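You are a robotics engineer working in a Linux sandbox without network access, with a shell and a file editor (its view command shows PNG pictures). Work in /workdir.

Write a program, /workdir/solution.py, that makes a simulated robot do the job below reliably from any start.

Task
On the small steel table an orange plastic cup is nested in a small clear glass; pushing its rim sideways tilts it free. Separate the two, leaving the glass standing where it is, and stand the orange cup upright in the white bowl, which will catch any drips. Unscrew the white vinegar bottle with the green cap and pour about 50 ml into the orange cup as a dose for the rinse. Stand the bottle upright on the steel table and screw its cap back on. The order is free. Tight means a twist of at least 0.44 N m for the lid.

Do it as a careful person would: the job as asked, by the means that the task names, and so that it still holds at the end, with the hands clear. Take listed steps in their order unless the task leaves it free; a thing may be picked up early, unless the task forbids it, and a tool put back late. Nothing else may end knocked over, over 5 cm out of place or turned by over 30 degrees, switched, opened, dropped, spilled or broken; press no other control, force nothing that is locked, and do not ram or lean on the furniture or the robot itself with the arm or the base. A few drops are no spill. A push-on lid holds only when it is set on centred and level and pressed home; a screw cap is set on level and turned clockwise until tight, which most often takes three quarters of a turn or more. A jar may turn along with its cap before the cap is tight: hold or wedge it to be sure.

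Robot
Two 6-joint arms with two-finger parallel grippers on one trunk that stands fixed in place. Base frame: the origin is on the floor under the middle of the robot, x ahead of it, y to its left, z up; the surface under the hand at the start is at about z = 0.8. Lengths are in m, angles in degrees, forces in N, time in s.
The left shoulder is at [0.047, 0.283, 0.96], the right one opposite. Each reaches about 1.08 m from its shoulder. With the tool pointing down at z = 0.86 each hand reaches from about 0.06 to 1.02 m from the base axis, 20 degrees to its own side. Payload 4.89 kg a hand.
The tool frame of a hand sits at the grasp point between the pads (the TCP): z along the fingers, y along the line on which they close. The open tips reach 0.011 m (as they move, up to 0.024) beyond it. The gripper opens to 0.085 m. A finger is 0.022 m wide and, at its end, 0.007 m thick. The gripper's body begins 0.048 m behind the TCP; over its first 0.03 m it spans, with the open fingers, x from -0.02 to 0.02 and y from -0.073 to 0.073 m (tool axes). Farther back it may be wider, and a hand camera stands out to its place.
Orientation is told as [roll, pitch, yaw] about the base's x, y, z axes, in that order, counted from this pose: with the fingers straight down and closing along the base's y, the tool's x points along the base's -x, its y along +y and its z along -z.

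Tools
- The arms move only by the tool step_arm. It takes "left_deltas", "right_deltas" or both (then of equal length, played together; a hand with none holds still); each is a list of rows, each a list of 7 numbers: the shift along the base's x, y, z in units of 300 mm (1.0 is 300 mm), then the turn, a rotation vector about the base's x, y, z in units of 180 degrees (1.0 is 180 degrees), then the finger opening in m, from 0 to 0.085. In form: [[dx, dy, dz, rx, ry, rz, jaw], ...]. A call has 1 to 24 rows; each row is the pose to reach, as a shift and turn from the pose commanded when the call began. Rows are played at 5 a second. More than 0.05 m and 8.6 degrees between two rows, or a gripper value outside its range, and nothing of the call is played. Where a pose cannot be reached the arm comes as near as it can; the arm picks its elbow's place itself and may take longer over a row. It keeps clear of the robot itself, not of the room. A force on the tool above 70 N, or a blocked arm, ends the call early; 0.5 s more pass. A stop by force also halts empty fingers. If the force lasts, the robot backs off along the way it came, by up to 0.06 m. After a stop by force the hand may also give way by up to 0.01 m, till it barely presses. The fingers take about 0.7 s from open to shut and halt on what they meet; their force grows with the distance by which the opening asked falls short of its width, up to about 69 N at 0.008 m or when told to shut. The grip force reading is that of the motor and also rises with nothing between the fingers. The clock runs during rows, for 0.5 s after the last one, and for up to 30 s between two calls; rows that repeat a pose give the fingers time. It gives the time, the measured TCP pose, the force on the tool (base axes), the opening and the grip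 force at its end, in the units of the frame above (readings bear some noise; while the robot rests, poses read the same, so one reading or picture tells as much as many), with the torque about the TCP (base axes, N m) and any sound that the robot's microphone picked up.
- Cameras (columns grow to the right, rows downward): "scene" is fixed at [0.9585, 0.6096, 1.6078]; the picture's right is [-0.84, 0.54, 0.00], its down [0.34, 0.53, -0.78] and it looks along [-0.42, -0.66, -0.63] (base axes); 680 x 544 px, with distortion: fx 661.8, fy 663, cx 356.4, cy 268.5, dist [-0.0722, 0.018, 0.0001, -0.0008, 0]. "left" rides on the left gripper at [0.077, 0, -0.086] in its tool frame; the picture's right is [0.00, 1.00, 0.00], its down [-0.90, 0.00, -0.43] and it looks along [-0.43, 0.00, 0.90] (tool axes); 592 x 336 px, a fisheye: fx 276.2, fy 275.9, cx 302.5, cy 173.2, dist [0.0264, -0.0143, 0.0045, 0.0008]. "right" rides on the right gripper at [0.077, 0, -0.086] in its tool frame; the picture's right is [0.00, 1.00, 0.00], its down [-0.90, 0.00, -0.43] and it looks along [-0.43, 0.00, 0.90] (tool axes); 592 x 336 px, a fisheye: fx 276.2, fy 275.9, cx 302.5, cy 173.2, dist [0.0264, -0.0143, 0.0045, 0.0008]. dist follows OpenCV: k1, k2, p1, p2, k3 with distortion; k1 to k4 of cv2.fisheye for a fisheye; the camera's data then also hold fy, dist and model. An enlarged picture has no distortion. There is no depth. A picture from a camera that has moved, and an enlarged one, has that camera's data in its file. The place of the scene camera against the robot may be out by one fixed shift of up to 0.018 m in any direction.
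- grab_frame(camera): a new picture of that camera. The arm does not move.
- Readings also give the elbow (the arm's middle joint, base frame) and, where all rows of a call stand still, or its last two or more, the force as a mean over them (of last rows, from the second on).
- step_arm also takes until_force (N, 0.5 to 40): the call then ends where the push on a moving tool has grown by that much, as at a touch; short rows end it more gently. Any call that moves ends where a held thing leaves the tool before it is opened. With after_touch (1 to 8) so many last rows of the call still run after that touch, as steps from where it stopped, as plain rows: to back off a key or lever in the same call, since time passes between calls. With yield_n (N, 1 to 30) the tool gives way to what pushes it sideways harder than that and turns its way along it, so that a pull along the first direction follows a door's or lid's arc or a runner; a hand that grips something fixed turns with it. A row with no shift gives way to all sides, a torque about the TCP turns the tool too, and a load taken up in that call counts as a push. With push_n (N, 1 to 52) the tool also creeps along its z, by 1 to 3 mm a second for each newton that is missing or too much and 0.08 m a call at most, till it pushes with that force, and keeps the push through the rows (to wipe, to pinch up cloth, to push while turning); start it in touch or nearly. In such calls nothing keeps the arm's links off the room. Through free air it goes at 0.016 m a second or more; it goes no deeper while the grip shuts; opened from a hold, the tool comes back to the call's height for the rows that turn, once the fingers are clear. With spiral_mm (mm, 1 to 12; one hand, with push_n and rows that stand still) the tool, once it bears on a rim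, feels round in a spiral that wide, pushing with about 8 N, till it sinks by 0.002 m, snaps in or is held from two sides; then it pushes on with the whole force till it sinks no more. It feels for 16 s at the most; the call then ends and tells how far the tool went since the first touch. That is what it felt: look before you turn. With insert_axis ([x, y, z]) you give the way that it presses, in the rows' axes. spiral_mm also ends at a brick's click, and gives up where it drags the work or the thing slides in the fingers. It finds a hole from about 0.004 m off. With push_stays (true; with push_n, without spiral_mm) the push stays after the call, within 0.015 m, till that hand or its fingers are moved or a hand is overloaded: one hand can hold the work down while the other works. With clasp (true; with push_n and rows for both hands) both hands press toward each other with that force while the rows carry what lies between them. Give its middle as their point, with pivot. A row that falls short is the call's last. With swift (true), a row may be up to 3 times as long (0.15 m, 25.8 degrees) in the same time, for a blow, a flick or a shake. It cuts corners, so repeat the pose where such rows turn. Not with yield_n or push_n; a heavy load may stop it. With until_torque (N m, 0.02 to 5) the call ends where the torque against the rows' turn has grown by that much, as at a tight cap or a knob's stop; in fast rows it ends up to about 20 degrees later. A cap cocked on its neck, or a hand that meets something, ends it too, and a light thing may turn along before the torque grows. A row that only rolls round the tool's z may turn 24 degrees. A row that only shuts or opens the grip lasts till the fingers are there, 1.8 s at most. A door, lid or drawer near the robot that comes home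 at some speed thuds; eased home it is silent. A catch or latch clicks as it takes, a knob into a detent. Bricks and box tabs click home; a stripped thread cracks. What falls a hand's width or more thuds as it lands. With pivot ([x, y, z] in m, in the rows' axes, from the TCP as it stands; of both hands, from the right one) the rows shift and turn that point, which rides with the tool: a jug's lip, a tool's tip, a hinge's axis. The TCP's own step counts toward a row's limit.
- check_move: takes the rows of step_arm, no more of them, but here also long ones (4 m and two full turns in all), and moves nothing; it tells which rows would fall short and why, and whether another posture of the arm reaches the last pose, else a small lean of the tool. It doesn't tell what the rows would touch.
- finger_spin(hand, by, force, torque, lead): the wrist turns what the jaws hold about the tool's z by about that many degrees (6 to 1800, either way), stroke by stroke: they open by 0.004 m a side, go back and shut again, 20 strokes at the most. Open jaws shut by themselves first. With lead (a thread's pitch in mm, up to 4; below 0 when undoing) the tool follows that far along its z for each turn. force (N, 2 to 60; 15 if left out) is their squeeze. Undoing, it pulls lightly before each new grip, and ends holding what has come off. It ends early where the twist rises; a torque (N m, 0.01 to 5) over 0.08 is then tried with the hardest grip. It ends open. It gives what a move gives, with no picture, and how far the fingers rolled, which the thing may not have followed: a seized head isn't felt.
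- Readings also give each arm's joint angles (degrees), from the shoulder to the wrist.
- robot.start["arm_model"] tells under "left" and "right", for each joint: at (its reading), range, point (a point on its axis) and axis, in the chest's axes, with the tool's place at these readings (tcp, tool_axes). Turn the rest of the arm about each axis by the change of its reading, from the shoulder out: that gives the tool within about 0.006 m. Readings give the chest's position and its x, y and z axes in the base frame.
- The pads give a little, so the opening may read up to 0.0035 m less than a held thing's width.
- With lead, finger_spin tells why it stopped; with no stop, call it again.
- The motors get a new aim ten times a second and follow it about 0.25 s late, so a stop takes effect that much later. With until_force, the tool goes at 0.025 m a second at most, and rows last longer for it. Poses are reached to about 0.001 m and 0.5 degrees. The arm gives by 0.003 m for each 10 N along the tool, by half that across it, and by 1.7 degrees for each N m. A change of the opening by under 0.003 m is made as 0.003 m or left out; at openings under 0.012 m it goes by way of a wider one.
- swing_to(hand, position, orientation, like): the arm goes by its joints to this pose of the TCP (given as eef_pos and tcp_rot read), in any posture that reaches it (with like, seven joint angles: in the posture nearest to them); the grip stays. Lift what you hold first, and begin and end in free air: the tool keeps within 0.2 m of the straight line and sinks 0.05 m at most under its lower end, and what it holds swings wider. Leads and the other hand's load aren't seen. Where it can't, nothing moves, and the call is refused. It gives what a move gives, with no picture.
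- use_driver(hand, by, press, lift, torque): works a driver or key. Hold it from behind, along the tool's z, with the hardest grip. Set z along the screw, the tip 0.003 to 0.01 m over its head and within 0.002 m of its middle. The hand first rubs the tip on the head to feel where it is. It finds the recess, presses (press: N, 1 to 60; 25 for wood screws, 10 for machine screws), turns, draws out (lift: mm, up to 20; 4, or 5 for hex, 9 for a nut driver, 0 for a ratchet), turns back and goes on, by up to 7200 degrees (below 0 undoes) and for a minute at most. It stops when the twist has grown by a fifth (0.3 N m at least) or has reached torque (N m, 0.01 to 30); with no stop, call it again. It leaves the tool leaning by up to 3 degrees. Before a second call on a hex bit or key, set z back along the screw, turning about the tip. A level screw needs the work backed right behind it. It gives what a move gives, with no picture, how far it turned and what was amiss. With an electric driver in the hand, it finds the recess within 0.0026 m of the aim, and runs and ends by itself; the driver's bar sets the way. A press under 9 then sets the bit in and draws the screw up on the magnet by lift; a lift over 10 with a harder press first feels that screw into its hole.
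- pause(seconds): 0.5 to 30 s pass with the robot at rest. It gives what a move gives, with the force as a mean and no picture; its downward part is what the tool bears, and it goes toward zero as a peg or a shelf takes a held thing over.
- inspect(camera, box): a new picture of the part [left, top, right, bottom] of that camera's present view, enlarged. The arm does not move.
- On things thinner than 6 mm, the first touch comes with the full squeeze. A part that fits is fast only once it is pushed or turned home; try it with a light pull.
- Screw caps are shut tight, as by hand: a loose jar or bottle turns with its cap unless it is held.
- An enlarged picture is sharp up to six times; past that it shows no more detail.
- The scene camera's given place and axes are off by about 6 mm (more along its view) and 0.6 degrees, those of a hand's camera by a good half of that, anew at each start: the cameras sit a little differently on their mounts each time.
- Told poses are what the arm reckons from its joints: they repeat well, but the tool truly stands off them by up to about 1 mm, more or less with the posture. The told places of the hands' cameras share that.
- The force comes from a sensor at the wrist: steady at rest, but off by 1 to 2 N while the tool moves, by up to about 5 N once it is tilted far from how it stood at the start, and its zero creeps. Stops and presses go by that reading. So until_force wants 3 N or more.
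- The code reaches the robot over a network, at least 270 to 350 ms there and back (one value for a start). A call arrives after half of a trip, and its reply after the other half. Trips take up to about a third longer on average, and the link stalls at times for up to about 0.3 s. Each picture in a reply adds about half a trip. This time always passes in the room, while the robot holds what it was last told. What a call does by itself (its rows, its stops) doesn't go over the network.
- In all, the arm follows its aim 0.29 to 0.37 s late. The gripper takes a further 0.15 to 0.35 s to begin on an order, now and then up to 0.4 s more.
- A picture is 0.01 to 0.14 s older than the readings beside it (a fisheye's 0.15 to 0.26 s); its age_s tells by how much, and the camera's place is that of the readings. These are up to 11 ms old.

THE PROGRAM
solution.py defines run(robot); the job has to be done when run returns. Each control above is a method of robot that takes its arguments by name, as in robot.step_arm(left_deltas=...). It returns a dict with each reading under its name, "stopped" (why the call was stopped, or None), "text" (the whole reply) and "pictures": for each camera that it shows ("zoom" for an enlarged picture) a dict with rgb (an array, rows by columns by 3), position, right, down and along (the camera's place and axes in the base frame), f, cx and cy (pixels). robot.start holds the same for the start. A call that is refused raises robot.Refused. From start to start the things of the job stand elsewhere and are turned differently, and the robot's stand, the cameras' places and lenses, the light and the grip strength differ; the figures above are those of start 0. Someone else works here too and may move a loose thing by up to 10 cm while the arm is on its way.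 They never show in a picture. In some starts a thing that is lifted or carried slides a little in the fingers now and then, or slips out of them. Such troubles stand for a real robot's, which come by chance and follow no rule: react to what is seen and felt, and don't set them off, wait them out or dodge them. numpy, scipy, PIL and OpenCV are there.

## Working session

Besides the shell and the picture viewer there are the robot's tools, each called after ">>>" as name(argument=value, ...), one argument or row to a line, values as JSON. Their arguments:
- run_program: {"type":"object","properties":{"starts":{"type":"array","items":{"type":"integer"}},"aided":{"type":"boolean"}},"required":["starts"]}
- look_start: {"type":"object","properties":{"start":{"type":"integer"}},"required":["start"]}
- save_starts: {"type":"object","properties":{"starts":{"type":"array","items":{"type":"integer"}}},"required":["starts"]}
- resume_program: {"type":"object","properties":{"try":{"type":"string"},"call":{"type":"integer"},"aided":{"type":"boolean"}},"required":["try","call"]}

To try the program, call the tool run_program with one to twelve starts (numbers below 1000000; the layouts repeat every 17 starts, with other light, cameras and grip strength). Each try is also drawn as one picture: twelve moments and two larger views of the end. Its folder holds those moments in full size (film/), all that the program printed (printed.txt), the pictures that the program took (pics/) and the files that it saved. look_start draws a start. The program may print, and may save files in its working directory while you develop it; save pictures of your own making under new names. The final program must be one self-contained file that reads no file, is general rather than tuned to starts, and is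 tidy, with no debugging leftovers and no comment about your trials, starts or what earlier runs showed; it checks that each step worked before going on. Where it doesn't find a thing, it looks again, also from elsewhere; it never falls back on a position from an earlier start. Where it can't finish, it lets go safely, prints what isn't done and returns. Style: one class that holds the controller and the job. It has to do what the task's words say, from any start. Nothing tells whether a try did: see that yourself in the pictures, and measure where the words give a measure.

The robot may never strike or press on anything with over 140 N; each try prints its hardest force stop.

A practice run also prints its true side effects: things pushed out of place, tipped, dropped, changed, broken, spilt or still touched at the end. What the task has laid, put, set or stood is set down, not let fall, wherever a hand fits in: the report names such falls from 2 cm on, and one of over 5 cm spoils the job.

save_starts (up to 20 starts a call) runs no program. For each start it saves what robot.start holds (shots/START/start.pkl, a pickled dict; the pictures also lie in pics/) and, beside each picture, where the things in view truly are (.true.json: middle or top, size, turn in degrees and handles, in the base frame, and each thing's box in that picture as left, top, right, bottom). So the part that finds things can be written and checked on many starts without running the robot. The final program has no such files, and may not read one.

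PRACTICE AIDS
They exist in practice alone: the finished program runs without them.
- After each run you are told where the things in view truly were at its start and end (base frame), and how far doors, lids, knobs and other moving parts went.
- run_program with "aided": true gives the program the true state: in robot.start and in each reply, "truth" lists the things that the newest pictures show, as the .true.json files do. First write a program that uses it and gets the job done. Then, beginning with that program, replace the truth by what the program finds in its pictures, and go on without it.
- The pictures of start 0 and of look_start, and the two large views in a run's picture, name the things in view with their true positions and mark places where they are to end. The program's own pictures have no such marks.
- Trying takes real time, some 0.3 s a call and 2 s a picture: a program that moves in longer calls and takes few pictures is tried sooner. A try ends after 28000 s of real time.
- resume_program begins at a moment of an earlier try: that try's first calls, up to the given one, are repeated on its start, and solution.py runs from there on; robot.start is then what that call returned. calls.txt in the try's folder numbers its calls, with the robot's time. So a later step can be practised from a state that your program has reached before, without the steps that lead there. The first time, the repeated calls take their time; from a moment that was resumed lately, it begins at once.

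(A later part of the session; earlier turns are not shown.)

>>> run_program(
  starts=[0,1,2,3,5,6,7,8],
  aided=true,
)

```text
start 0: the program ran to its end; ended at 165 s after 72 calls; force stops 0; side effects: open vinegar is still touched; picture: runs/016_start0/film.png
truly, at the start (base frame, m): dosing cup middle [0.74, 0.16, 0.843], turned 90.0 degrees; breakfast bowl middle [0.426, 0.132, 0.827], turned -150.0 degrees; cleaning vinegar bottle middle [0.593, 0.033, 0.904], turned 105.0 degrees; ware table top [0.6, 0.03, 0.8], turned 90.0 degrees; lid middle [0.593, 0.033, 1.0], turned 105.0 degrees; stud press lever middle [0.599, -0.38, 1.089], turned to -0.0 degrees (shut 0.0, open 19.0); press ram middle [0.64, -0.38, 0.991], slid to -0.0 (shut 0.0, open 0.042); small glass middle [0.74, 0.16, 0.825], turned 90.0 degrees; apron strap middle [0.498, -0.375, 0.862], its own corners [[0.536, -0.509, 0.861], [0.544, -0.249, 0.861], [0.473, -0.243, 0.861], [0.464, -0.501, 0.862]], 100% lying open
truly, at the end (base frame, m): dosing cup middle [0.426, 0.134, 0.839], turned 65.0 degrees; breakfast bowl middle [0.426, 0.132, 0.827], turned -150.0 degrees; cleaning vinegar bottle middle [0.593, 0.033, 0.904], turned 105.0 degrees; ware table top [0.6, 0.03, 0.8], turned 90.0 degrees; small glass middle [0.74, 0.16, 0.825], turned 90.0 degrees; breakfast cup middle [0.86, 0.095, 0.838], turned 90.0 degrees; stud press lever middle [0.599, -0.38, 1.089], turned to -0.0 degrees (shut 0.0, open 19.0); lid middle [0.337, -0.303, 0.875], turned -101.0 degrees; press ram middle [0.64, -0.38, 0.991], slid to -0.0 (shut 0.0, open 0.042); apron strap middle [0.498, -0.375, 0.862], its own corners [[0.536, -0.509, 0.861], [0.544, -0.249, 0.861], [0.473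, -0.243, 0.861], [0.464, -0.501, 0.862]], 100% lying open; softener bottle middle [0.89, -0.27, 0.989], turned -100.0 degrees
truly, parts that move: stud press lever turns from 0 (shut) to 19 (open) degrees: -0 at the start, -0 to -0 on the way, -0 at the end; press ram slides from 0 (shut) to 42 (open) mm: -0 at the start, -0 to -0 on the way, -0 at the end
d; the commanded pose now lies on the row's line, as far along as t | heard: None
[45 84 r193]    hold cup False w 0.0596 [-0.7 -0.7 -2.1] [-0.003 -0.002 -1.   ] tilt 0.2 err [-0.3 -1.  -1.5] true tilt 1 true in tool [-0.1  0.2 31.4]
[48 89 r206]    see cup left 0.02 [0.4271 0.1339 0.874 ] sc 0.75 dz 0.0 err [ 1.1 -0.1]
[48 89 r206] take_bottle
[49 89 r209]    see bottle scene None [0.5935 0.0318 1.    ] sc 0.98 dz -4.9 err [ 0.5 -1.2]
[49 89 r209]    see bowl scene None none
[49 89 r210]    see cup scene None [0.426 0.131 0.874] sc 0.54 dz 0.0 err [ 0. -3.]
[49 89 r211]  calibrate right
[49 89 r211]  flip_wrist left
[55 109 r251]    see bottle right 0.02 [0.5927 0.0323 1.    ] sc 0.99 dz -0.6 err [-0.3 -0.7]
[57 112 r256]    see bottle right 0.02 [0.5926 0.0323 1.    ] sc 0.99 dz -0.8 err [-0.4 -0.7]
[59 117 r266]    see bottle right 0.02 [0.5926 0.0323 1.    ] sc 0.99 dz -0.7 err [-0.4 -0.7]
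[61 121 r272] unscrew
[63 122 r277]    see bottle right 0.02 [0.593  0.0323 1.    ] sc 0.99 dz -0.9 err [ 0.  -0.7]
[67 154 r353]    stop: it has come off its thread and is still held | heard: None
[67 154 r353]     finger_spin {'time': 153.5, 'fingers rolled': -340.0, 'strokes': 3} [0.5932, 0.0328, 1.0203] 0.0352 [0.593, 0.033, 1.008] | rolled -340.0
[69 157 r363]    hold cap True w 0.0352 [ 0. -0. 12.] [-0.003  0.003 -1.   ] tilt 0.0 err [-0.4 -0.3 -0.2] true tilt 0 true in tool [ 0.4 -0.3 11.8]
[70 157 r366]    hold bottle True w 0.0651 [-109.8    0.2    9.4] [ 0.996  0.002 -0.085] tilt 0.0 err [ 0.  -0.7  0. ] true tilt 0 true in tool [-6.2 -0.3  0.7]
[70 157 r366] pour
[70 157 r366]  bring_bottle
[72 165 r387]     stop: stopped in row 8 (right hand): the held thing left the tool; the commanded pose is now the measured one | heard: thud
[72 165 r387]   raised RuntimeError('the right arm was stopped: stopped in row 8 (right hand): the held thing left the tool; the commanded pose is now the measured one')
[72 165 r387]  raised RuntimeError('the right arm was stopped: stopped in row 8 (right hand): the held thing left the tool; the commanded pose is now the measured one')
CRASH RuntimeError('the right arm was stopped: stopped in row 8 (right hand): the held thing left the tool; the commanded pose is now the measured one') [('run', 1551), ('work', 1473), ('pour', 1362), ('bring_bottle', 1297), ('park', 744), ('travel', 728), ('follow', 635), ('play', 615)]
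..........
END ['pour the dose', 'stand the bottle up and screw its cap tight'] poured 0.0 t 165 calls 72 cpu 7

start 1: the program ran to its end; ended at 313 s after 301 calls; force stops 0; side effects: open vinegar tipped; open vinegar is still touched; open vinegar/cap is still touched; picture: runs/016_start1/film.png
truly, at the start (base frame, m): dosing cup middle [0.74, 0.211, 0.843], turned 90.0 degrees; breakfast bowl middle [0.582, 0.14, 0.827], turned 32.0 degrees; cleaning vinegar bottle middle [0.316, 0.163, 0.904], turned 33.0 degrees; ware table top [0.6, 0.08, 0.8], turned 90.0 degrees; lid middle [0.316, 0.163, 1.0], turned 33.0 degrees; stud press lever middle [0.599, -0.33, 1.089], turned to -0.0 degrees (shut 0.0, open 19.0)
truly, at the end (base frame, m): dosing cup middle [0.581, 0.141, 0.839], turned 75.0 degrees; breakfast bowl middle [0.582, 0.14, 0.827], turned 32.0 degrees; cleaning vinegar bottle middle [0.506, 0.216, 0.906], turned 44.0 degrees; ware table top [0.6, 0.08, 0.8], turned 90.0 degrees; lid middle [0.621, 0.075, 0.94], turned 58.0 degrees; small glass middle [0.74, 0.211, 0.825], turned 90.0 degrees; breakfast cup middle [0.86, 0.145, 0.838], turned 90.0 degrees; softener bottle middle [0.89, -0.22, 0.989], turned -100.0 degrees; press ram middle [0.64, -0.33, 0.991], slid to -0.0 (shut 0.0, open 0.042); apron strap middle [0.498, -0.325, 0.862], its own corners [[0.536, -0.459, 0.861], [0.544, -0.199, 0.861], [0.473, -0.193, 0.861], [0.464, -0.451, 0.862]], 100% lying open; stud press lever middle [0.599, -0.33, 1.089], turned to -0.0 degrees (shut 0.0, open 19.0); lid middle [0.89, -0.22, 1.11], turned -100.0 degrees
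truly, parts that move: stud press lever turns from 0 (shut) to 19 (open) degrees: -0 at the start, -0 to -0 on the way, -0 at the end; press ram slides from 0 (shut) to 42 (open) mm: -0 at the start, -0 to -0 on the way, -0 at the end
l 22.0 fz -0.5 true tilt 89
solution.py:1342: RankWarning: Polyfit may be poorly conditioned
  flow = np.polyfit(*np.transpose(seen), 1)[0] if len(seen) > 1 else 0.0
[292 215 r1838]    t 215.2 tilt 88.9 ml 22.0 fz -0.5 true tilt 89
solution.py:1342: RankWarning: Polyfit may be poorly conditioned
  flow = np.polyfit(*np.transpose(seen), 1)[0] if len(seen) > 1 else 0.0
[293 215 r1842]    t 215.2 tilt 88.9 ml 21.6 fz -0.5 true tilt 89
solution.py:1342: RankWarning: Polyfit may be poorly conditioned
  flow = np.polyfit(*np.transpose(seen), 1)[0] if len(seen) > 1 else 0.0
[294 215 r1845]    t 215.2 tilt 88.9 ml 21.6 fz -0.5 true tilt 89
solution.py:1342: RankWarning: Polyfit may be poorly conditioned
  flow = np.polyfit(*np.transpose(seen), 1)[0] if len(seen) > 1 else 0.0
[295 215 r1848]    t 215.2 tilt 88.9 ml 21.6 fz -0.5 true tilt 89
solution.py:1342: RankWarning: Polyfit may be poorly conditioned
  flow = np.polyfit(*np.transpose(seen), 1)[0] if len(seen) > 1 else 0.0
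[296 215 r1851]    t 215.2 tilt 88.9 ml 21.6 fz -0.5 true tilt 89
solution.py:1342: RankWarning: Polyfit may be poorly conditioned
  flow = np.polyfit(*np.transpose(seen), 1)[0] if len(seen) > 1 else 0.0
[297 215 r1854]    t 215.2 tilt 88.9 ml 21.6 fz -0.5 true tilt 89
solution.py:1342: RankWarning: Polyfit may be poorly conditioned
  flow = np.polyfit(*np.transpose(seen), 1)[0] if len(seen) > 1 else 0.0
[298 215 r1856]    t 215.2 tilt 88.9 ml 22.0 fz -0.5 true tilt 89
solution.py:1342: RankWarning: Polyfit may be poorly conditioned
  flow = np.polyfit(*np.transpose(seen), 1)[0] if len(seen) > 1 else 0.0
[299 215 r1859]    t 215.2 tilt 88.9 ml 22.0 fz -0.5 true tilt 89
solution.py:1342: RankWarning: Polyfit may be poorly conditioned
  flow = np.polyfit(*np.transpose(seen), 1)[0] if len(seen) > 1 else 0.0
[300 215 r1862]    t 215.2 tilt 88.9 ml 21.6 fz -0.5 true tilt 89
solution.py:1342: RankWarning: Polyfit may be poorly conditioned
  flow = np.polyfit(*np.transpose(seen), 1)[0] if len(seen) > 1 else 0.0
[301 215 r1865]    t 215.2 tilt 88.9 ml 21.6 fz -0.5 true tilt 89
solution.py:1342: RankWarning: Polyfit may be poorly conditioned
  flow = np.polyfit(*np.transpose(seen), 1)[0] if len(seen) > 1 else 0.0
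[301 215 r1865]  raised RuntimeError('the vinegar does not run')
CRASH RuntimeError('the vinegar does not run') [('run', 1551), ('work', 1473), ('pour', 1366), ('let_run', 1359)]
..........
END ['pour the dose', 'stand the bottle up and screw its cap tight'] poured 21.6 t 215 calls 301 cpu 19

start 2: the program ran to its end; ended at 333 s after 305 calls; force stops 0; side effects: open vinegar tipped; open vinegar is still touched; open vinegar/cap is still touched; picture: runs/016_start2/film.png
truly, at the start (base frame, m): dosing cup middle [0.74, 0.002, 0.843], turned 90.0 degrees; breakfast bowl middle [0.592, -0.169, 0.827], turned -157.0 degrees; cleaning vinegar bottle middle [0.362, -0.109, 0.904], turned -152.0 degrees; ware table top [0.6, -0.02, 0.8], turned 90.0 degrees; stud press lever middle [0.599, -0.43, 1.089], turned to -0.0 degrees (shut 0.0, open 19.0); press ram middle [0.64, -0.43, 0.991], slid to -0.0 (shut 0.0, open 0.042); lid middle [0.362, -0.109, 1.0], turned -152.0 degrees; apron strap middle [0.498, -0.425, 0.862], its own corners [[0.536, -0.559, 0.861], [0.544, -0.299, 0.861], [0.473, -0.293, 0.861], [0.464, -0.551, 0.862]], 100% lying open; small glass middle [0.74, 0.002, 0.825], turned 90.0 degrees
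truly, at the end (base frame, m): dosing cup middle [0.591, -0.168, 0.839], turned 75.0 degrees; breakfast bowl middle [0.592, -0.169, 0.827], turned -157.0 degrees; cleaning vinegar bottle middle [0.591, -0.061, 0.908], turned -178.0 degrees; ware table top [0.6, -0.02, 0.8], turned 90.0 degrees; lid middle [0.587, -0.243, 0.933], turned -49.0 degrees; small glass middle [0.74, 0.002, 0.825], turned 90.0 degrees; press ram middle [0.64, -0.43, 0.991], slid to -0.0 (shut 0.0, open 0.042); apron strap middle [0.498, -0.425, 0.862], its own corners [[0.536, -0.559, 0.861], [0.544, -0.299, 0.861], [0.473, -0.293, 0.861], [0.464, -0.551, 0.862]], 100% lying open; stud press lever middle [0.599, -0.43, 1.089], turned to -0.0 degrees (shut 0.0, open 19.0); breakfast cup middle [0.86, -0.064, 0.838], turned 90.0 degrees; softener bottle middle [0.89, -0.32, 0.989], turned -100.0 degrees; press stud middle [0.73, -0.535, 0.863], turned 90.0 degrees; press stud middle [0.73, -0.56, 0.863], turned 90.0 degrees; lid middle [0.89, -0.32, 1.11], turned -100.0 degrees; coat button middle [0.7, -0.62, 0.862], turned 90.0 degrees; descaling tablet middle [0.9, -0.49, 0.867], turned 90.0 degrees
truly, parts that move: stud press lever turns from 0 (shut) to 19 (open) degrees: -0 at the start, -0 to -0 on the way, -0 at the end; press ram slides from 0 (shut) to 42 (open) mm: -0 at the start, -0 to -0 on the way, -0 at the end
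l 31.4 fz -2.0 true tilt 89
solution.py:1342: RankWarning: Polyfit may be poorly conditioned
  flow = np.polyfit(*np.transpose(seen), 1)[0] if len(seen) > 1 else 0.0
[296 232 r1836]    t 232.1 tilt 88.9 ml 31.4 fz -2.0 true tilt 89
solution.py:1342: RankWarning: Polyfit may be poorly conditioned
  flow = np.polyfit(*np.transpose(seen), 1)[0] if len(seen) > 1 else 0.0
[297 232 r1839]    t 232.1 tilt 88.9 ml 30.9 fz -2.0 true tilt 89
solution.py:1342: RankWarning: Polyfit may be poorly conditioned
  flow = np.polyfit(*np.transpose(seen), 1)[0] if len(seen) > 1 else 0.0
[298 232 r1842]    t 232.1 tilt 88.9 ml 31.4 fz -2.0 true tilt 89
solution.py:1342: RankWarning: Polyfit may be poorly conditioned
  flow = np.polyfit(*np.transpose(seen), 1)[0] if len(seen) > 1 else 0.0
[299 232 r1844]    t 232.1 tilt 88.9 ml 31.4 fz -2.0 true tilt 89
solution.py:1342: RankWarning: Polyfit may be poorly conditioned
  flow = np.polyfit(*np.transpose(seen), 1)[0] if len(seen) > 1 else 0.0
[300 232 r1847]    t 232.1 tilt 88.9 ml 30.9 fz -2.0 true tilt 89
solution.py:1342: RankWarning: Polyfit may be poorly conditioned
  flow = np.polyfit(*np.transpose(seen), 1)[0] if len(seen) > 1 else 0.0
[301 232 r1849]    t 232.1 tilt 88.9 ml 30.9 fz -2.0 true tilt 89
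solution.py:1342: RankWarning: Polyfit may be poorly conditioned
  flow = np.polyfit(*np.transpose(seen), 1)[0] if len(seen) > 1 else 0.0
[302 232 r1852]    t 232.1 tilt 88.9 ml 30.9 fz -2.0 true tilt 89
solution.py:1342: RankWarning: Polyfit may be poorly conditioned
  flow = np.polyfit(*np.transpose(seen), 1)[0] if len(seen) > 1 else 0.0
[303 232 r1854]    t 232.1 tilt 88.9 ml 31.4 fz -2.0 true tilt 89
solution.py:1342: RankWarning: Polyfit may be poorly conditioned
  flow = np.polyfit(*np.transpose(seen), 1)[0] if len(seen) > 1 else 0.0
[304 232 r1857]    t 232.1 tilt 88.9 ml 31.4 fz -2.0 true tilt 89
solution.py:1342: RankWarning: Polyfit may be poorly conditioned
  flow = np.polyfit(*np.transpose(seen), 1)[0] if len(seen) > 1 else 0.0
[305 232 r1859]    t 232.1 tilt 88.9 ml 31.4 fz -2.0 true tilt 89
solution.py:1342: RankWarning: Polyfit may be poorly conditioned
  flow = np.polyfit(*np.transpose(seen), 1)[0] if len(seen) > 1 else 0.0
[305 232 r1859]  raised RuntimeError('the vinegar does not run')
CRASH RuntimeError('the vinegar does not run') [('run', 1551), ('work', 1473), ('pour', 1366), ('let_run', 1359)]
..........
END ['pour the dose', 'stand the bottle up and screw its cap tight'] poured 31.4 t 232 calls 305 cpu 20

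start 3: the program ran to its end; ended at 309 s after 293 calls; force stops 0; side effects: open vinegar tipped; open vinegar is still touched; open vinegar/cap is still touched; picture: runs/016_start3/film.png
truly, at the start (base frame, m): dosing cup middle [0.79, -0.08, 0.843], turned 90.0 degrees; breakfast bowl middle [0.569, 0.072, 0.827], turned 179.0 degrees; cleaning vinegar bottle middle [0.438, 0.035, 0.904], turned -138.0 degrees; ware table top [0.65, -0.02, 0.8], turned 90.0 degrees; stud press lever middle [0.649, -0.43, 1.089], turned to -0.0 degrees (shut 0.0, open 19.0); lid middle [0.438, 0.035, 1.0], turned -138.0 degrees; press ram middle [0.69, -0.43, 0.991], slid to -0.0 (shut 0.0, open 0.042); apron strap middle [0.548, -0.425, 0.862], its own corners [[0.586, -0.559, 0.861], [0.594, -0.299, 0.861], [0.523, -0.293, 0.861], [0.514, -0.551, 0.862]], 100% lying open
truly, at the end (base frame, m): dosing cup middle [0.567, 0.072, 0.839], turned 105.0 degrees; breakfast bowl middle [0.569, 0.072, 0.827], turned 179.0 degrees; cleaning vinegar bottle middle [0.514, -0.021, 0.903], turned 155.0 degrees; ware table top [0.65, -0.02, 0.8], turned 90.0 degrees; lid middle [0.641, 0.016, 0.924], turned -67.0 degrees; small glass middle [0.79, -0.08, 0.825], turned 90.0 degrees; breakfast cup middle [0.91, -0.146, 0.838], turned 90.0 degrees; apron strap middle [0.548, -0.425, 0.862], its own corners [[0.586, -0.559, 0.861], [0.594, -0.299, 0.861], [0.523, -0.293, 0.861], [0.514, -0.551, 0.862]], 100% lying open
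truly, parts that move: stud press lever turns from 0 (shut) to 19 (open) degrees: -0 at the start, -0 to -0 on the way, -0 at the end; press ram slides from 0 (shut) to 42 (open) mm: -0 at the start, -0 to -0 on the way, -0 at the end
l 10.0 fz -2.3 true tilt 87
solution.py:1342: RankWarning: Polyfit may be poorly conditioned
  flow = np.polyfit(*np.transpose(seen), 1)[0] if len(seen) > 1 else 0.0
[284 205 r1719]    t 205.3 tilt 86.1 ml 10.0 fz -2.3 true tilt 87
solution.py:1342: RankWarning: Polyfit may be poorly conditioned
  flow = np.polyfit(*np.transpose(seen), 1)[0] if len(seen) > 1 else 0.0
[285 205 r1727]    t 205.3 tilt 86.1 ml 10.0 fz -2.3 true tilt 87
solution.py:1342: RankWarning: Polyfit may be poorly conditioned
  flow = np.polyfit(*np.transpose(seen), 1)[0] if len(seen) > 1 else 0.0
[286 205 r1734]    t 205.3 tilt 86.1 ml 10.0 fz -2.3 true tilt 87
solution.py:1342: RankWarning: Polyfit may be poorly conditioned
  flow = np.polyfit(*np.transpose(seen), 1)[0] if len(seen) > 1 else 0.0
[287 205 r1741]    t 205.3 tilt 86.1 ml 10.0 fz -2.3 true tilt 87
solution.py:1342: RankWarning: Polyfit may be poorly conditioned
  flow = np.polyfit(*np.transpose(seen), 1)[0] if len(seen) > 1 else 0.0
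[288 205 r1746]    t 205.3 tilt 86.1 ml 10.0 fz -2.3 true tilt 87
solution.py:1342: RankWarning: Polyfit may be poorly conditioned
  flow = np.polyfit(*np.transpose(seen), 1)[0] if len(seen) > 1 else 0.0
[289 205 r1752]    t 205.3 tilt 86.1 ml 10.0 fz -2.3 true tilt 87
solution.py:1342: RankWarning: Polyfit may be poorly conditioned
  flow = np.polyfit(*np.transpose(seen), 1)[0] if len(seen) > 1 else 0.0
[290 205 r1758]    t 205.3 tilt 86.1 ml 10.0 fz -2.3 true tilt 87
solution.py:1342: RankWarning: Polyfit may be poorly conditioned
  flow = np.polyfit(*np.transpose(seen), 1)[0] if len(seen) > 1 else 0.0
[291 205 r1764]    t 205.3 tilt 86.1 ml 10.0 fz -2.3 true tilt 87
solution.py:1342: RankWarning: Polyfit may be poorly conditioned
  flow = np.polyfit(*np.transpose(seen), 1)[0] if len(seen) > 1 else 0.0
[292 205 r1770]    t 205.3 tilt 86.1 ml 10.0 fz -2.3 true tilt 87
solution.py:1342: RankWarning: Polyfit may be poorly conditioned
  flow = np.polyfit(*np.transpose(seen), 1)[0] if len(seen) > 1 else 0.0
[293 205 r1773]    t 205.3 tilt 86.1 ml 10.0 fz -2.3 true tilt 87
solution.py:1342: RankWarning: Polyfit may be poorly conditioned
  flow = np.polyfit(*np.transpose(seen), 1)[0] if len(seen) > 1 else 0.0
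[293 205 r1773]  raised RuntimeError('the vinegar does not run')
CRASH RuntimeError('the vinegar does not run') [('run', 1551), ('work', 1473), ('pour', 1366), ('let_run', 1359)]
..........
END ['pour the dose', 'stand the bottle up and screw its cap tight'] poured 10.0 t 205 calls 293 cpu 21

start 5: the program ran to its end; ended at 313 s after 294 calls; force stops 0; side effects: open vinegar tipped; open vinegar is still touched; open vinegar/cap is still touched; picture: runs/016_start5/film.png
truly, at the start (base frame, m): dosing cup middle [0.79, -0.105, 0.843], turned 90.0 degrees; breakfast bowl middle [0.727, 0.081, 0.827], turned 95.0 degrees; cleaning vinegar bottle middle [0.373, -0.097, 0.904], turned 19.0 degrees; ware table top [0.65, -0.02, 0.8], turned 90.0 degrees; lid middle [0.373, -0.097, 1.0], turned 19.0 degrees; stud press lever middle [0.649, -0.43, 1.089], turned to -0.0 degrees (shut 0.0, open 19.0); press ram middle [0.69, -0.43, 0.991], slid to -0.0 (shut 0.0, open 0.042); apron strap middle [0.548, -0.425, 0.862], its own corners [[0.586, -0.559, 0.861], [0.594, -0.299, 0.861], [0.523, -0.293, 0.861], [0.514, -0.551, 0.862]], 100% lying open; lid middle [0.94, -0.32, 1.11], turned -100.0 degrees
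truly, at the end (base frame, m): dosing cup middle [0.727, 0.083, 0.839], turned 105.0 degrees; breakfast bowl middle [0.727, 0.081, 0.827], turned 95.0 degrees; cleaning vinegar bottle middle [0.652, 0.008, 0.906], turned 105.0 degrees; ware table top [0.65, -0.02, 0.8], turned 90.0 degrees; lid middle [0.78, 0.006, 0.905], turned 141.0 degrees; small glass middle [0.79, -0.105, 0.825], turned 90.0 degrees; breakfast cup middle [0.91, -0.171, 0.838], turned 90.0 degrees; softener bottle middle [0.94, -0.32, 0.989], turned -100.0 degrees; lid middle [0.94, -0.32, 1.11], turned -100.0 degrees; press ram middle [0.69, -0.43, 0.991], slid to -0.0 (shut 0.0, open 0.042)
truly, parts that move: stud press lever turns from 0 (shut) to 19 (open) degrees: -0 at the start, -0 to -0 on the way, -0 at the end; press ram slides from 0 (shut) to 42 (open) mm: -0 at the start, -0 to -0 on the way, -0 at the end
l 17.9 fz -0.9 true tilt 88
solution.py:1342: RankWarning: Polyfit may be poorly conditioned
  flow = np.polyfit(*np.transpose(seen), 1)[0] if len(seen) > 1 else 0.0
[285 208 r1832]    t 207.6 tilt 87.5 ml 18.3 fz -0.9 true tilt 88
solution.py:1342: RankWarning: Polyfit may be poorly conditioned
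  flow = np.polyfit(*np.transpose(seen), 1)[0] if len(seen) > 1 else 0.0
[286 208 r1838]    t 207.6 tilt 87.5 ml 17.9 fz -0.9 true tilt 88
solution.py:1342: RankWarning: Polyfit may be poorly conditioned
  flow = np.polyfit(*np.transpose(seen), 1)[0] if len(seen) > 1 else 0.0
[287 208 r1842]    t 207.6 tilt 87.5 ml 18.3 fz -0.9 true tilt 88
solution.py:1342: RankWarning: Polyfit may be poorly conditioned
  flow = np.polyfit(*np.transpose(seen), 1)[0] if len(seen) > 1 else 0.0
[288 208 r1844]    t 207.6 tilt 87.5 ml 18.3 fz -0.9 true tilt 88
solution.py:1342: RankWarning: Polyfit may be poorly conditioned
  flow = np.polyfit(*np.transpose(seen), 1)[0] if len(seen) > 1 else 0.0
[289 208 r1847]    t 207.6 tilt 87.5 ml 18.3 fz -0.9 true tilt 88
solution.py:1342: RankWarning: Polyfit may be poorly conditioned
  flow = np.polyfit(*np.transpose(seen), 1)[0] if len(seen) > 1 else 0.0
[290 208 r1850]    t 207.6 tilt 87.5 ml 18.3 fz -0.9 true tilt 88
solution.py:1342: RankWarning: Polyfit may be poorly conditioned
  flow = np.polyfit(*np.transpose(seen), 1)[0] if len(seen) > 1 else 0.0
[291 208 r1853]    t 207.6 tilt 87.5 ml 17.9 fz -0.9 true tilt 88
solution.py:1342: RankWarning: Polyfit may be poorly conditioned
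  flow = np.polyfit(*np.transpose(seen), 1)[0] if len(seen) > 1 else 0.0
[292 208 r1855]    t 207.6 tilt 87.5 ml 17.9 fz -0.9 true tilt 88
solution.py:1342: RankWarning: Polyfit may be poorly conditioned
  flow = np.polyfit(*np.transpose(seen), 1)[0] if len(seen) > 1 else 0.0
[293 208 r1858]    t 207.6 tilt 87.5 ml 17.9 fz -0.9 true tilt 88
solution.py:1342: RankWarning: Polyfit may be poorly conditioned
  flow = np.polyfit(*np.transpose(seen), 1)[0] if len(seen) > 1 else 0.0
[294 208 r1861]    t 207.6 tilt 87.5 ml 18.3 fz -0.9 true tilt 88
solution.py:1342: RankWarning: Polyfit may be poorly conditioned
  flow = np.polyfit(*np.transpose(seen), 1)[0] if len(seen) > 1 else 0.0
[294 208 r1861]  raised RuntimeError('the vinegar does not run')
CRASH RuntimeError('the vinegar does not run') [('run', 1551), ('work', 1473), ('pour', 1366), ('let_run', 1359)]
..........
END ['pour the dose', 'stand the bottle up and screw its cap tight'] poured 18.3 t 208 calls 294 cpu 19

start 6: the program ran to its end; ended at 302 s after 292 calls; force stops 0; side effects: open vinegar tipped; open vinegar is still touched; open vinegar/cap is still touched; picture: runs/016_start6/film.png
truly, at the start (base frame, m): dosing cup middle [0.739, 0.07, 0.843], turned 90.0 degrees; breakfast bowl middle [0.433, 0.203, 0.827], turned 15.0 degrees; cleaning vinegar bottle middle [0.477, 0.018, 0.904], turned -10.0 degrees; ware table top [0.65, 0.08, 0.8], turned 90.0 degrees; lid middle [0.477, 0.018, 1.0], turned -10.0 degrees; stud press lever middle [0.649, -0.33, 1.089], turned to -0.0 degrees (shut 0.0, open 19.0); press ram middle [0.69, -0.33, 0.991], slid to -0.0 (shut 0.0, open 0.042); apron strap middle [0.548, -0.325, 0.862], its own corners [[0.586, -0.459, 0.861],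 [0.594, -0.199, 0.861], [0.523, -0.193, 0.861], [0.514, -0.451, 0.862]], 100% lying open
truly, at the end (base frame, m): dosing cup middle [0.434, 0.203, 0.839], turned 105.0 degrees; breakfast bowl middle [0.433, 0.203, 0.827], turned 15.0 degrees; cleaning vinegar bottle middle [0.434, 0.309, 0.908], turned -1.0 degrees; ware table top [0.65, 0.08, 0.8], turned 90.0 degrees; lid middle [0.466, 0.117, 0.907], turned 66.0 degrees; small glass middle [0.739, 0.07, 0.825], turned 90.0 degrees; breakfast cup middle [0.859, 0.004, 0.838], turned 90.0 degrees; apron strap middle [0.548, -0.325, 0.862], its own corners [[0.586, -0.459, 0.861], [0.594, -0.199, 0.861], [0.523, -0.193, 0.861], [0.514, -0.451, 0.862]], 100% lying open
truly, parts that move: stud press lever turns from 0 (shut) to 19 (open) degrees: -0 at the start, -0 to -0 on the way, -0 at the end; press ram slides from 0 (shut) to 42 (open) mm: -0 at the start, -0 to -0 on the way, -0 at the end
l 16.3 fz -3.3 true tilt 89
solution.py:1342: RankWarning: Polyfit may be poorly conditioned
  flow = np.polyfit(*np.transpose(seen), 1)[0] if len(seen) > 1 else 0.0
[283 201 r1723]    t 201.0 tilt 88.9 ml 16.3 fz -3.3 true tilt 89
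solution.py:1342: RankWarning: Polyfit may be poorly conditioned
  flow = np.polyfit(*np.transpose(seen), 1)[0] if len(seen) > 1 else 0.0
[284 201 r1730]    t 201.0 tilt 88.9 ml 16.3 fz -3.3 true tilt 89
solution.py:1342: RankWarning: Polyfit may be poorly conditioned
  flow = np.polyfit(*np.transpose(seen), 1)[0] if len(seen) > 1 else 0.0
[285 201 r1738]    t 201.0 tilt 88.9 ml 16.7 fz -3.3 true tilt 89
solution.py:1342: RankWarning: Polyfit may be poorly conditioned
  flow = np.polyfit(*np.transpose(seen), 1)[0] if len(seen) > 1 else 0.0
[286 201 r1746]    t 201.0 tilt 88.9 ml 16.3 fz -3.3 true tilt 89
solution.py:1342: RankWarning: Polyfit may be poorly conditioned
  flow = np.polyfit(*np.transpose(seen), 1)[0] if len(seen) > 1 else 0.0
[287 201 r1754]    t 201.0 tilt 88.9 ml 16.3 fz -3.3 true tilt 89
solution.py:1342: RankWarning: Polyfit may be poorly conditioned
  flow = np.polyfit(*np.transpose(seen), 1)[0] if len(seen) > 1 else 0.0
[288 201 r1762]    t 201.0 tilt 88.9 ml 16.3 fz -3.3 true tilt 89
solution.py:1342: RankWarning: Polyfit may be poorly conditioned
  flow = np.polyfit(*np.transpose(seen), 1)[0] if len(seen) > 1 else 0.0
[289 201 r1768]    t 201.0 tilt 88.9 ml 16.3 fz -3.3 true tilt 89
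solution.py:1342: RankWarning: Polyfit may be poorly conditioned
  flow = np.polyfit(*np.transpose(seen), 1)[0] if len(seen) > 1 else 0.0
[290 201 r1776]    t 201.0 tilt 88.9 ml 16.3 fz -3.3 true tilt 89
solution.py:1342: RankWarning: Polyfit may be poorly conditioned
  flow = np.polyfit(*np.transpose(seen), 1)[0] if len(seen) > 1 else 0.0
[291 201 r1783]    t 201.0 tilt 88.9 ml 16.3 fz -3.3 true tilt 89
solution.py:1342: RankWarning: Polyfit may be poorly conditioned
  flow = np.polyfit(*np.transpose(seen), 1)[0] if len(seen) > 1 else 0.0
[292 201 r1790]    t 201.0 tilt 88.9 ml 16.3 fz -3.3 true tilt 89
solution.py:1342: RankWarning: Polyfit may be poorly conditioned
  flow = np.polyfit(*np.transpose(seen), 1)[0] if len(seen) > 1 else 0.0
[292 201 r1790]  raised RuntimeError('the vinegar does not run')
CRASH RuntimeError('the vinegar does not run') [('run', 1551), ('work', 1473), ('pour', 1366), ('let_run', 1359)]
..........
END ['pour the dose', 'stand the bottle up and screw its cap tight'] poured 16.3 t 201 calls 292 cpu 19

start 7: the program ran to its end; ended at 307 s after 280 calls; force stops 0; side effects: open vinegar tipped; open vinegar is still touched; open vinegar/cap is still touched; picture: runs/016_start7/film.png
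truly, at the start (base frame, m): dosing cup middle [0.74, -0.045, 0.843], turned 90.0 degrees; breakfast bowl middle [0.669, 0.105, 0.827], turned 104.0 degrees; cleaning vinegar bottle middle [0.496, -0.111, 0.904], turned -32.0 degrees; ware table top [0.6, 0.03, 0.8], turned 90.0 degrees; stud press lever middle [0.599, -0.38, 1.089], turned to -0.0 degrees (shut 0.0, open 19.0); press ram middle [0.64, -0.38, 0.991], slid to -0.0 (shut 0.0, open 0.042); lid middle [0.496, -0.111, 1.0], turned -32.0 degrees; apron strap middle [0.498, -0.375, 0.862], its own corners [[0.536, -0.509, 0.861], [0.544, -0.249, 0.861], [0.473, -0.243, 0.861], [0.464, -0.501, 0.862]], 100% lying open; lid middle [0.89, -0.27, 1.11], turned -100.0 degrees; softener bottle middle [0.89, -0.27, 0.989], turned -100.0 degrees; press stud middle [0.73, -0.485, 0.863], turned 90.0 degrees
truly, at the end (base frame, m): dosing cup middle [0.668, 0.106, 0.839], turned 105.0 degrees; breakfast bowl middle [0.669, 0.105, 0.827], turned 104.0 degrees; cleaning vinegar bottle middle [0.618, 0.013, 0.896], turned -31.0 degrees; ware table top [0.6, 0.03, 0.8], turned 90.0 degrees; lid middle [0.743, 0.102, 0.932], turned 164.0 degrees; small glass middle [0.74, -0.045, 0.825], turned 90.0 degrees; breakfast cup middle [0.86, -0.111, 0.838], turned 90.0 degrees; softener bottle middle [0.89, -0.27, 0.989], turned -100.0 degrees; press ram middle [0.64, -0.38, 0.991], slid to -0.0 (shut 0.0, open 0.042); apron strap middle [0.498, -0.375, 0.862], its own corners [[0.536, -0.509, 0.861], [0.544, -0.249, 0.861], [0.473, -0.243, 0.861], [0.464, -0.501, 0.862]], 100% lying open; lid middle [0.89, -0.27, 1.11], turned -100.0 degrees; stud press lever middle [0.599, -0.38, 1.089], turned to -0.0 degrees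 (shut 0.0, open 19.0)
truly, parts that move: stud press lever turns from 0 (shut) to 19 (open) degrees: -0 at the start, -0 to -0 on the way, -0 at the end; press ram slides from 0 (shut) to 42 (open) mm: -0 at the start, -0 to -0 on the way, -0 at the end
 tilt 64.2 ml 1.0 fz -1.8 true tilt 68
solution.py:1342: RankWarning: Polyfit may be poorly conditioned
  flow = np.polyfit(*np.transpose(seen), 1)[0] if len(seen) > 1 else 0.0
[271 185 r1224]    t 184.7 tilt 64.2 ml 1.0 fz -1.8 true tilt 68
solution.py:1342: RankWarning: Polyfit may be poorly conditioned
  flow = np.polyfit(*np.transpose(seen), 1)[0] if len(seen) > 1 else 0.0
[272 185 r1230]    t 184.7 tilt 64.2 ml 1.0 fz -1.8 true tilt 68
solution.py:1342: RankWarning: Polyfit may be poorly conditioned
  flow = np.polyfit(*np.transpose(seen), 1)[0] if len(seen) > 1 else 0.0
[273 185 r1237]    t 184.7 tilt 64.2 ml 1.0 fz -1.8 true tilt 68
solution.py:1342: RankWarning: Polyfit may be poorly conditioned
  flow = np.polyfit(*np.transpose(seen), 1)[0] if len(seen) > 1 else 0.0
[274 185 r1243]    t 184.7 tilt 64.2 ml 1.0 fz -1.8 true tilt 68
solution.py:1342: RankWarning: Polyfit may be poorly conditioned
  flow = np.polyfit(*np.transpose(seen), 1)[0] if len(seen) > 1 else 0.0
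[275 185 r1250]    t 184.7 tilt 64.2 ml 1.0 fz -1.8 true tilt 68
solution.py:1342: RankWarning: Polyfit may be poorly conditioned
  flow = np.polyfit(*np.transpose(seen), 1)[0] if len(seen) > 1 else 0.0
[276 185 r1256]    t 184.7 tilt 64.2 ml 1.0 fz -1.8 true tilt 68
solution.py:1342: RankWarning: Polyfit may be poorly conditioned
  flow = np.polyfit(*np.transpose(seen), 1)[0] if len(seen) > 1 else 0.0
[277 185 r1263]    t 184.7 tilt 64.2 ml 1.0 fz -1.8 true tilt 68
solution.py:1342: RankWarning: Polyfit may be poorly conditioned
  flow = np.polyfit(*np.transpose(seen), 1)[0] if len(seen) > 1 else 0.0
[278 185 r1267]    t 184.7 tilt 64.2 ml 1.0 fz -1.8 true tilt 68
solution.py:1342: RankWarning: Polyfit may be poorly conditioned
  flow = np.polyfit(*np.transpose(seen), 1)[0] if len(seen) > 1 else 0.0
[279 185 r1274]    t 184.7 tilt 64.2 ml 1.0 fz -1.8 true tilt 68
solution.py:1342: RankWarning: Polyfit may be poorly conditioned
  flow = np.polyfit(*np.transpose(seen), 1)[0] if len(seen) > 1 else 0.0
[280 185 r1283]    t 184.7 tilt 64.2 ml 1.0 fz -1.8 true tilt 68
solution.py:1342: RankWarning: Polyfit may be poorly conditioned
  flow = np.polyfit(*np.transpose(seen), 1)[0] if len(seen) > 1 else 0.0
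[280 185 r1283]  raised RuntimeError('the vinegar does not run')
CRASH RuntimeError('the vinegar does not run') [('run', 1551), ('work', 1473), ('pour', 1366), ('let_run', 1359)]
..........
END ['pour the dose', 'stand the bottle up and screw its cap tight'] poured 1.0 t 185 calls 280 cpu 19

start 8: the program ran to its end; ended at 317 s after 304 calls; force stops 0; side effects: open vinegar tipped; open vinegar is still touched; open vinegar/cap is still touched; picture: runs/016_start8/film.png
truly, at the start (base frame, m): dosing cup middle [0.754, -0.03, 0.843], turned 90.0 degrees; breakfast bowl middle [0.579, -0.105, 0.827], turned -84.0 degrees; cleaning vinegar bottle middle [0.435, -0.047, 0.904], turned 77.0 degrees; ware table top [0.65, -0.02, 0.8], turned 90.0 degrees; stud press lever middle [0.649, -0.43, 1.089], turned to -0.0 degrees (shut 0.0, open 19.0); lid middle [0.435, -0.047, 1.0], turned 77.0 degrees; press ram middle [0.69, -0.43, 0.991], slid to -0.0 (shut 0.0, open 0.042); apron strap middle [0.548, -0.425, 0.862], its own corners [[0.586, -0.559, 0.861], [0.594, -0.299, 0.861], [0.523, -0.293, 0.861], [0.514, -0.551, 0.862]], 100% lying open
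truly, at the end (base frame, m): dosing cup middle [0.578, -0.102, 0.839], turned 76.0 degrees; breakfast bowl middle [0.579, -0.105, 0.827], turned -84.0 degrees; cleaning vinegar bottle middle [0.631, -0.009, 0.905], turned 146.0 degrees; ware table top [0.65, -0.02, 0.8], turned 90.0 degrees; lid middle [0.61, -0.17, 0.933], turned -173.0 degrees; small glass middle [0.754, -0.03, 0.825], turned 90.0 degrees; apron strap middle [0.548, -0.425, 0.862], its own corners [[0.586, -0.559, 0.861], [0.594, -0.299, 0.861], [0.523, -0.293, 0.861], [0.514, -0.551, 0.862]], 100% lying open; press ram middle [0.69, -0.43, 0.991], slid to -0.0 (shut 0.0, open 0.042); breakfast cup middle [0.874, -0.096, 0.838], turned 90.0 degrees; stud press lever middle [0.649, -0.43, 1.089], turned to -0.0 degrees (shut 0.0, open 19.0); softener bottle middle [0.94, -0.32, 0.989], turned -100.0 degrees; lid middle [0.94, -0.32, 1.11], turned -100.0 degrees
truly, parts that move: stud press lever turns from 0 (shut) to 19 (open) degrees: -0 at the start, -0 to -0 on the way, -0 at the end; press ram slides from 0 (shut) to 42 (open) mm: -0 at the start, -0 to -0 on the way, -0 at the end
l 20.3 fz -3.6 true tilt 88
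solution.py:1342: RankWarning: Polyfit may be poorly conditioned
  flow = np.polyfit(*np.transpose(seen), 1)[0] if len(seen) > 1 else 0.0
[295 221 r1787]    t 221.1 tilt 88.9 ml 20.7 fz -3.6 true tilt 88
solution.py:1342: RankWarning: Polyfit may be poorly conditioned
  flow = np.polyfit(*np.transpose(seen), 1)[0] if len(seen) > 1 else 0.0
[296 221 r1790]    t 221.1 tilt 88.9 ml 20.7 fz -3.6 true tilt 88
solution.py:1342: RankWarning: Polyfit may be poorly conditioned
  flow = np.polyfit(*np.transpose(seen), 1)[0] if len(seen) > 1 else 0.0
[297 221 r1793]    t 221.1 tilt 88.9 ml 20.7 fz -3.6 true tilt 88
solution.py:1342: RankWarning: Polyfit may be poorly conditioned
  flow = np.polyfit(*np.transpose(seen), 1)[0] if len(seen) > 1 else 0.0
[298 221 r1795]    t 221.1 tilt 88.9 ml 20.7 fz -3.6 true tilt 88
solution.py:1342: RankWarning: Polyfit may be poorly conditioned
  flow = np.polyfit(*np.transpose(seen), 1)[0] if len(seen) > 1 else 0.0
[299 221 r1798]    t 221.1 tilt 88.9 ml 20.3 fz -3.6 true tilt 88
solution.py:1342: RankWarning: Polyfit may be poorly conditioned
  flow = np.polyfit(*np.transpose(seen), 1)[0] if len(seen) > 1 else 0.0
[300 221 r1801]    t 221.1 tilt 88.9 ml 20.7 fz -3.6 true tilt 88
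solution.py:1342: RankWarning: Polyfit may be poorly conditioned
  flow = np.polyfit(*np.transpose(seen), 1)[0] if len(seen) > 1 else 0.0
[301 221 r1803]    t 221.1 tilt 88.9 ml 20.7 fz -3.6 true tilt 88
solution.py:1342: RankWarning: Polyfit may be poorly conditioned
  flow = np.polyfit(*np.transpose(seen), 1)[0] if len(seen) > 1 else 0.0
[302 221 r1806]    t 221.1 tilt 88.9 ml 20.7 fz -3.6 true tilt 88
solution.py:1342: RankWarning: Polyfit may be poorly conditioned
  flow = np.polyfit(*np.transpose(seen), 1)[0] if len(seen) > 1 else 0.0
[303 221 r1809]    t 221.1 tilt 88.9 ml 20.3 fz -3.6 true tilt 88
solution.py:1342: RankWarning: Polyfit may be poorly conditioned
  flow = np.polyfit(*np.transpose(seen), 1)[0] if len(seen) > 1 else 0.0
[304 221 r1811]    t 221.1 tilt 88.9 ml 20.3 fz -3.6 true tilt 88
solution.py:1342: RankWarning: Polyfit may be poorly conditioned
  flow = np.polyfit(*np.transpose(seen), 1)[0] if len(seen) > 1 else 0.0
[304 221 r1811]  raised RuntimeError('the vinegar does not run')
CRASH RuntimeError('the vinegar does not run') [('run', 1551), ('work', 1473), ('pour', 1366), ('let_run', 1359)]
..........
END ['pour the dose', 'stand the bottle up and screw its cap tight'] poured 20.3 t 221 calls 304 cpu 20
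```

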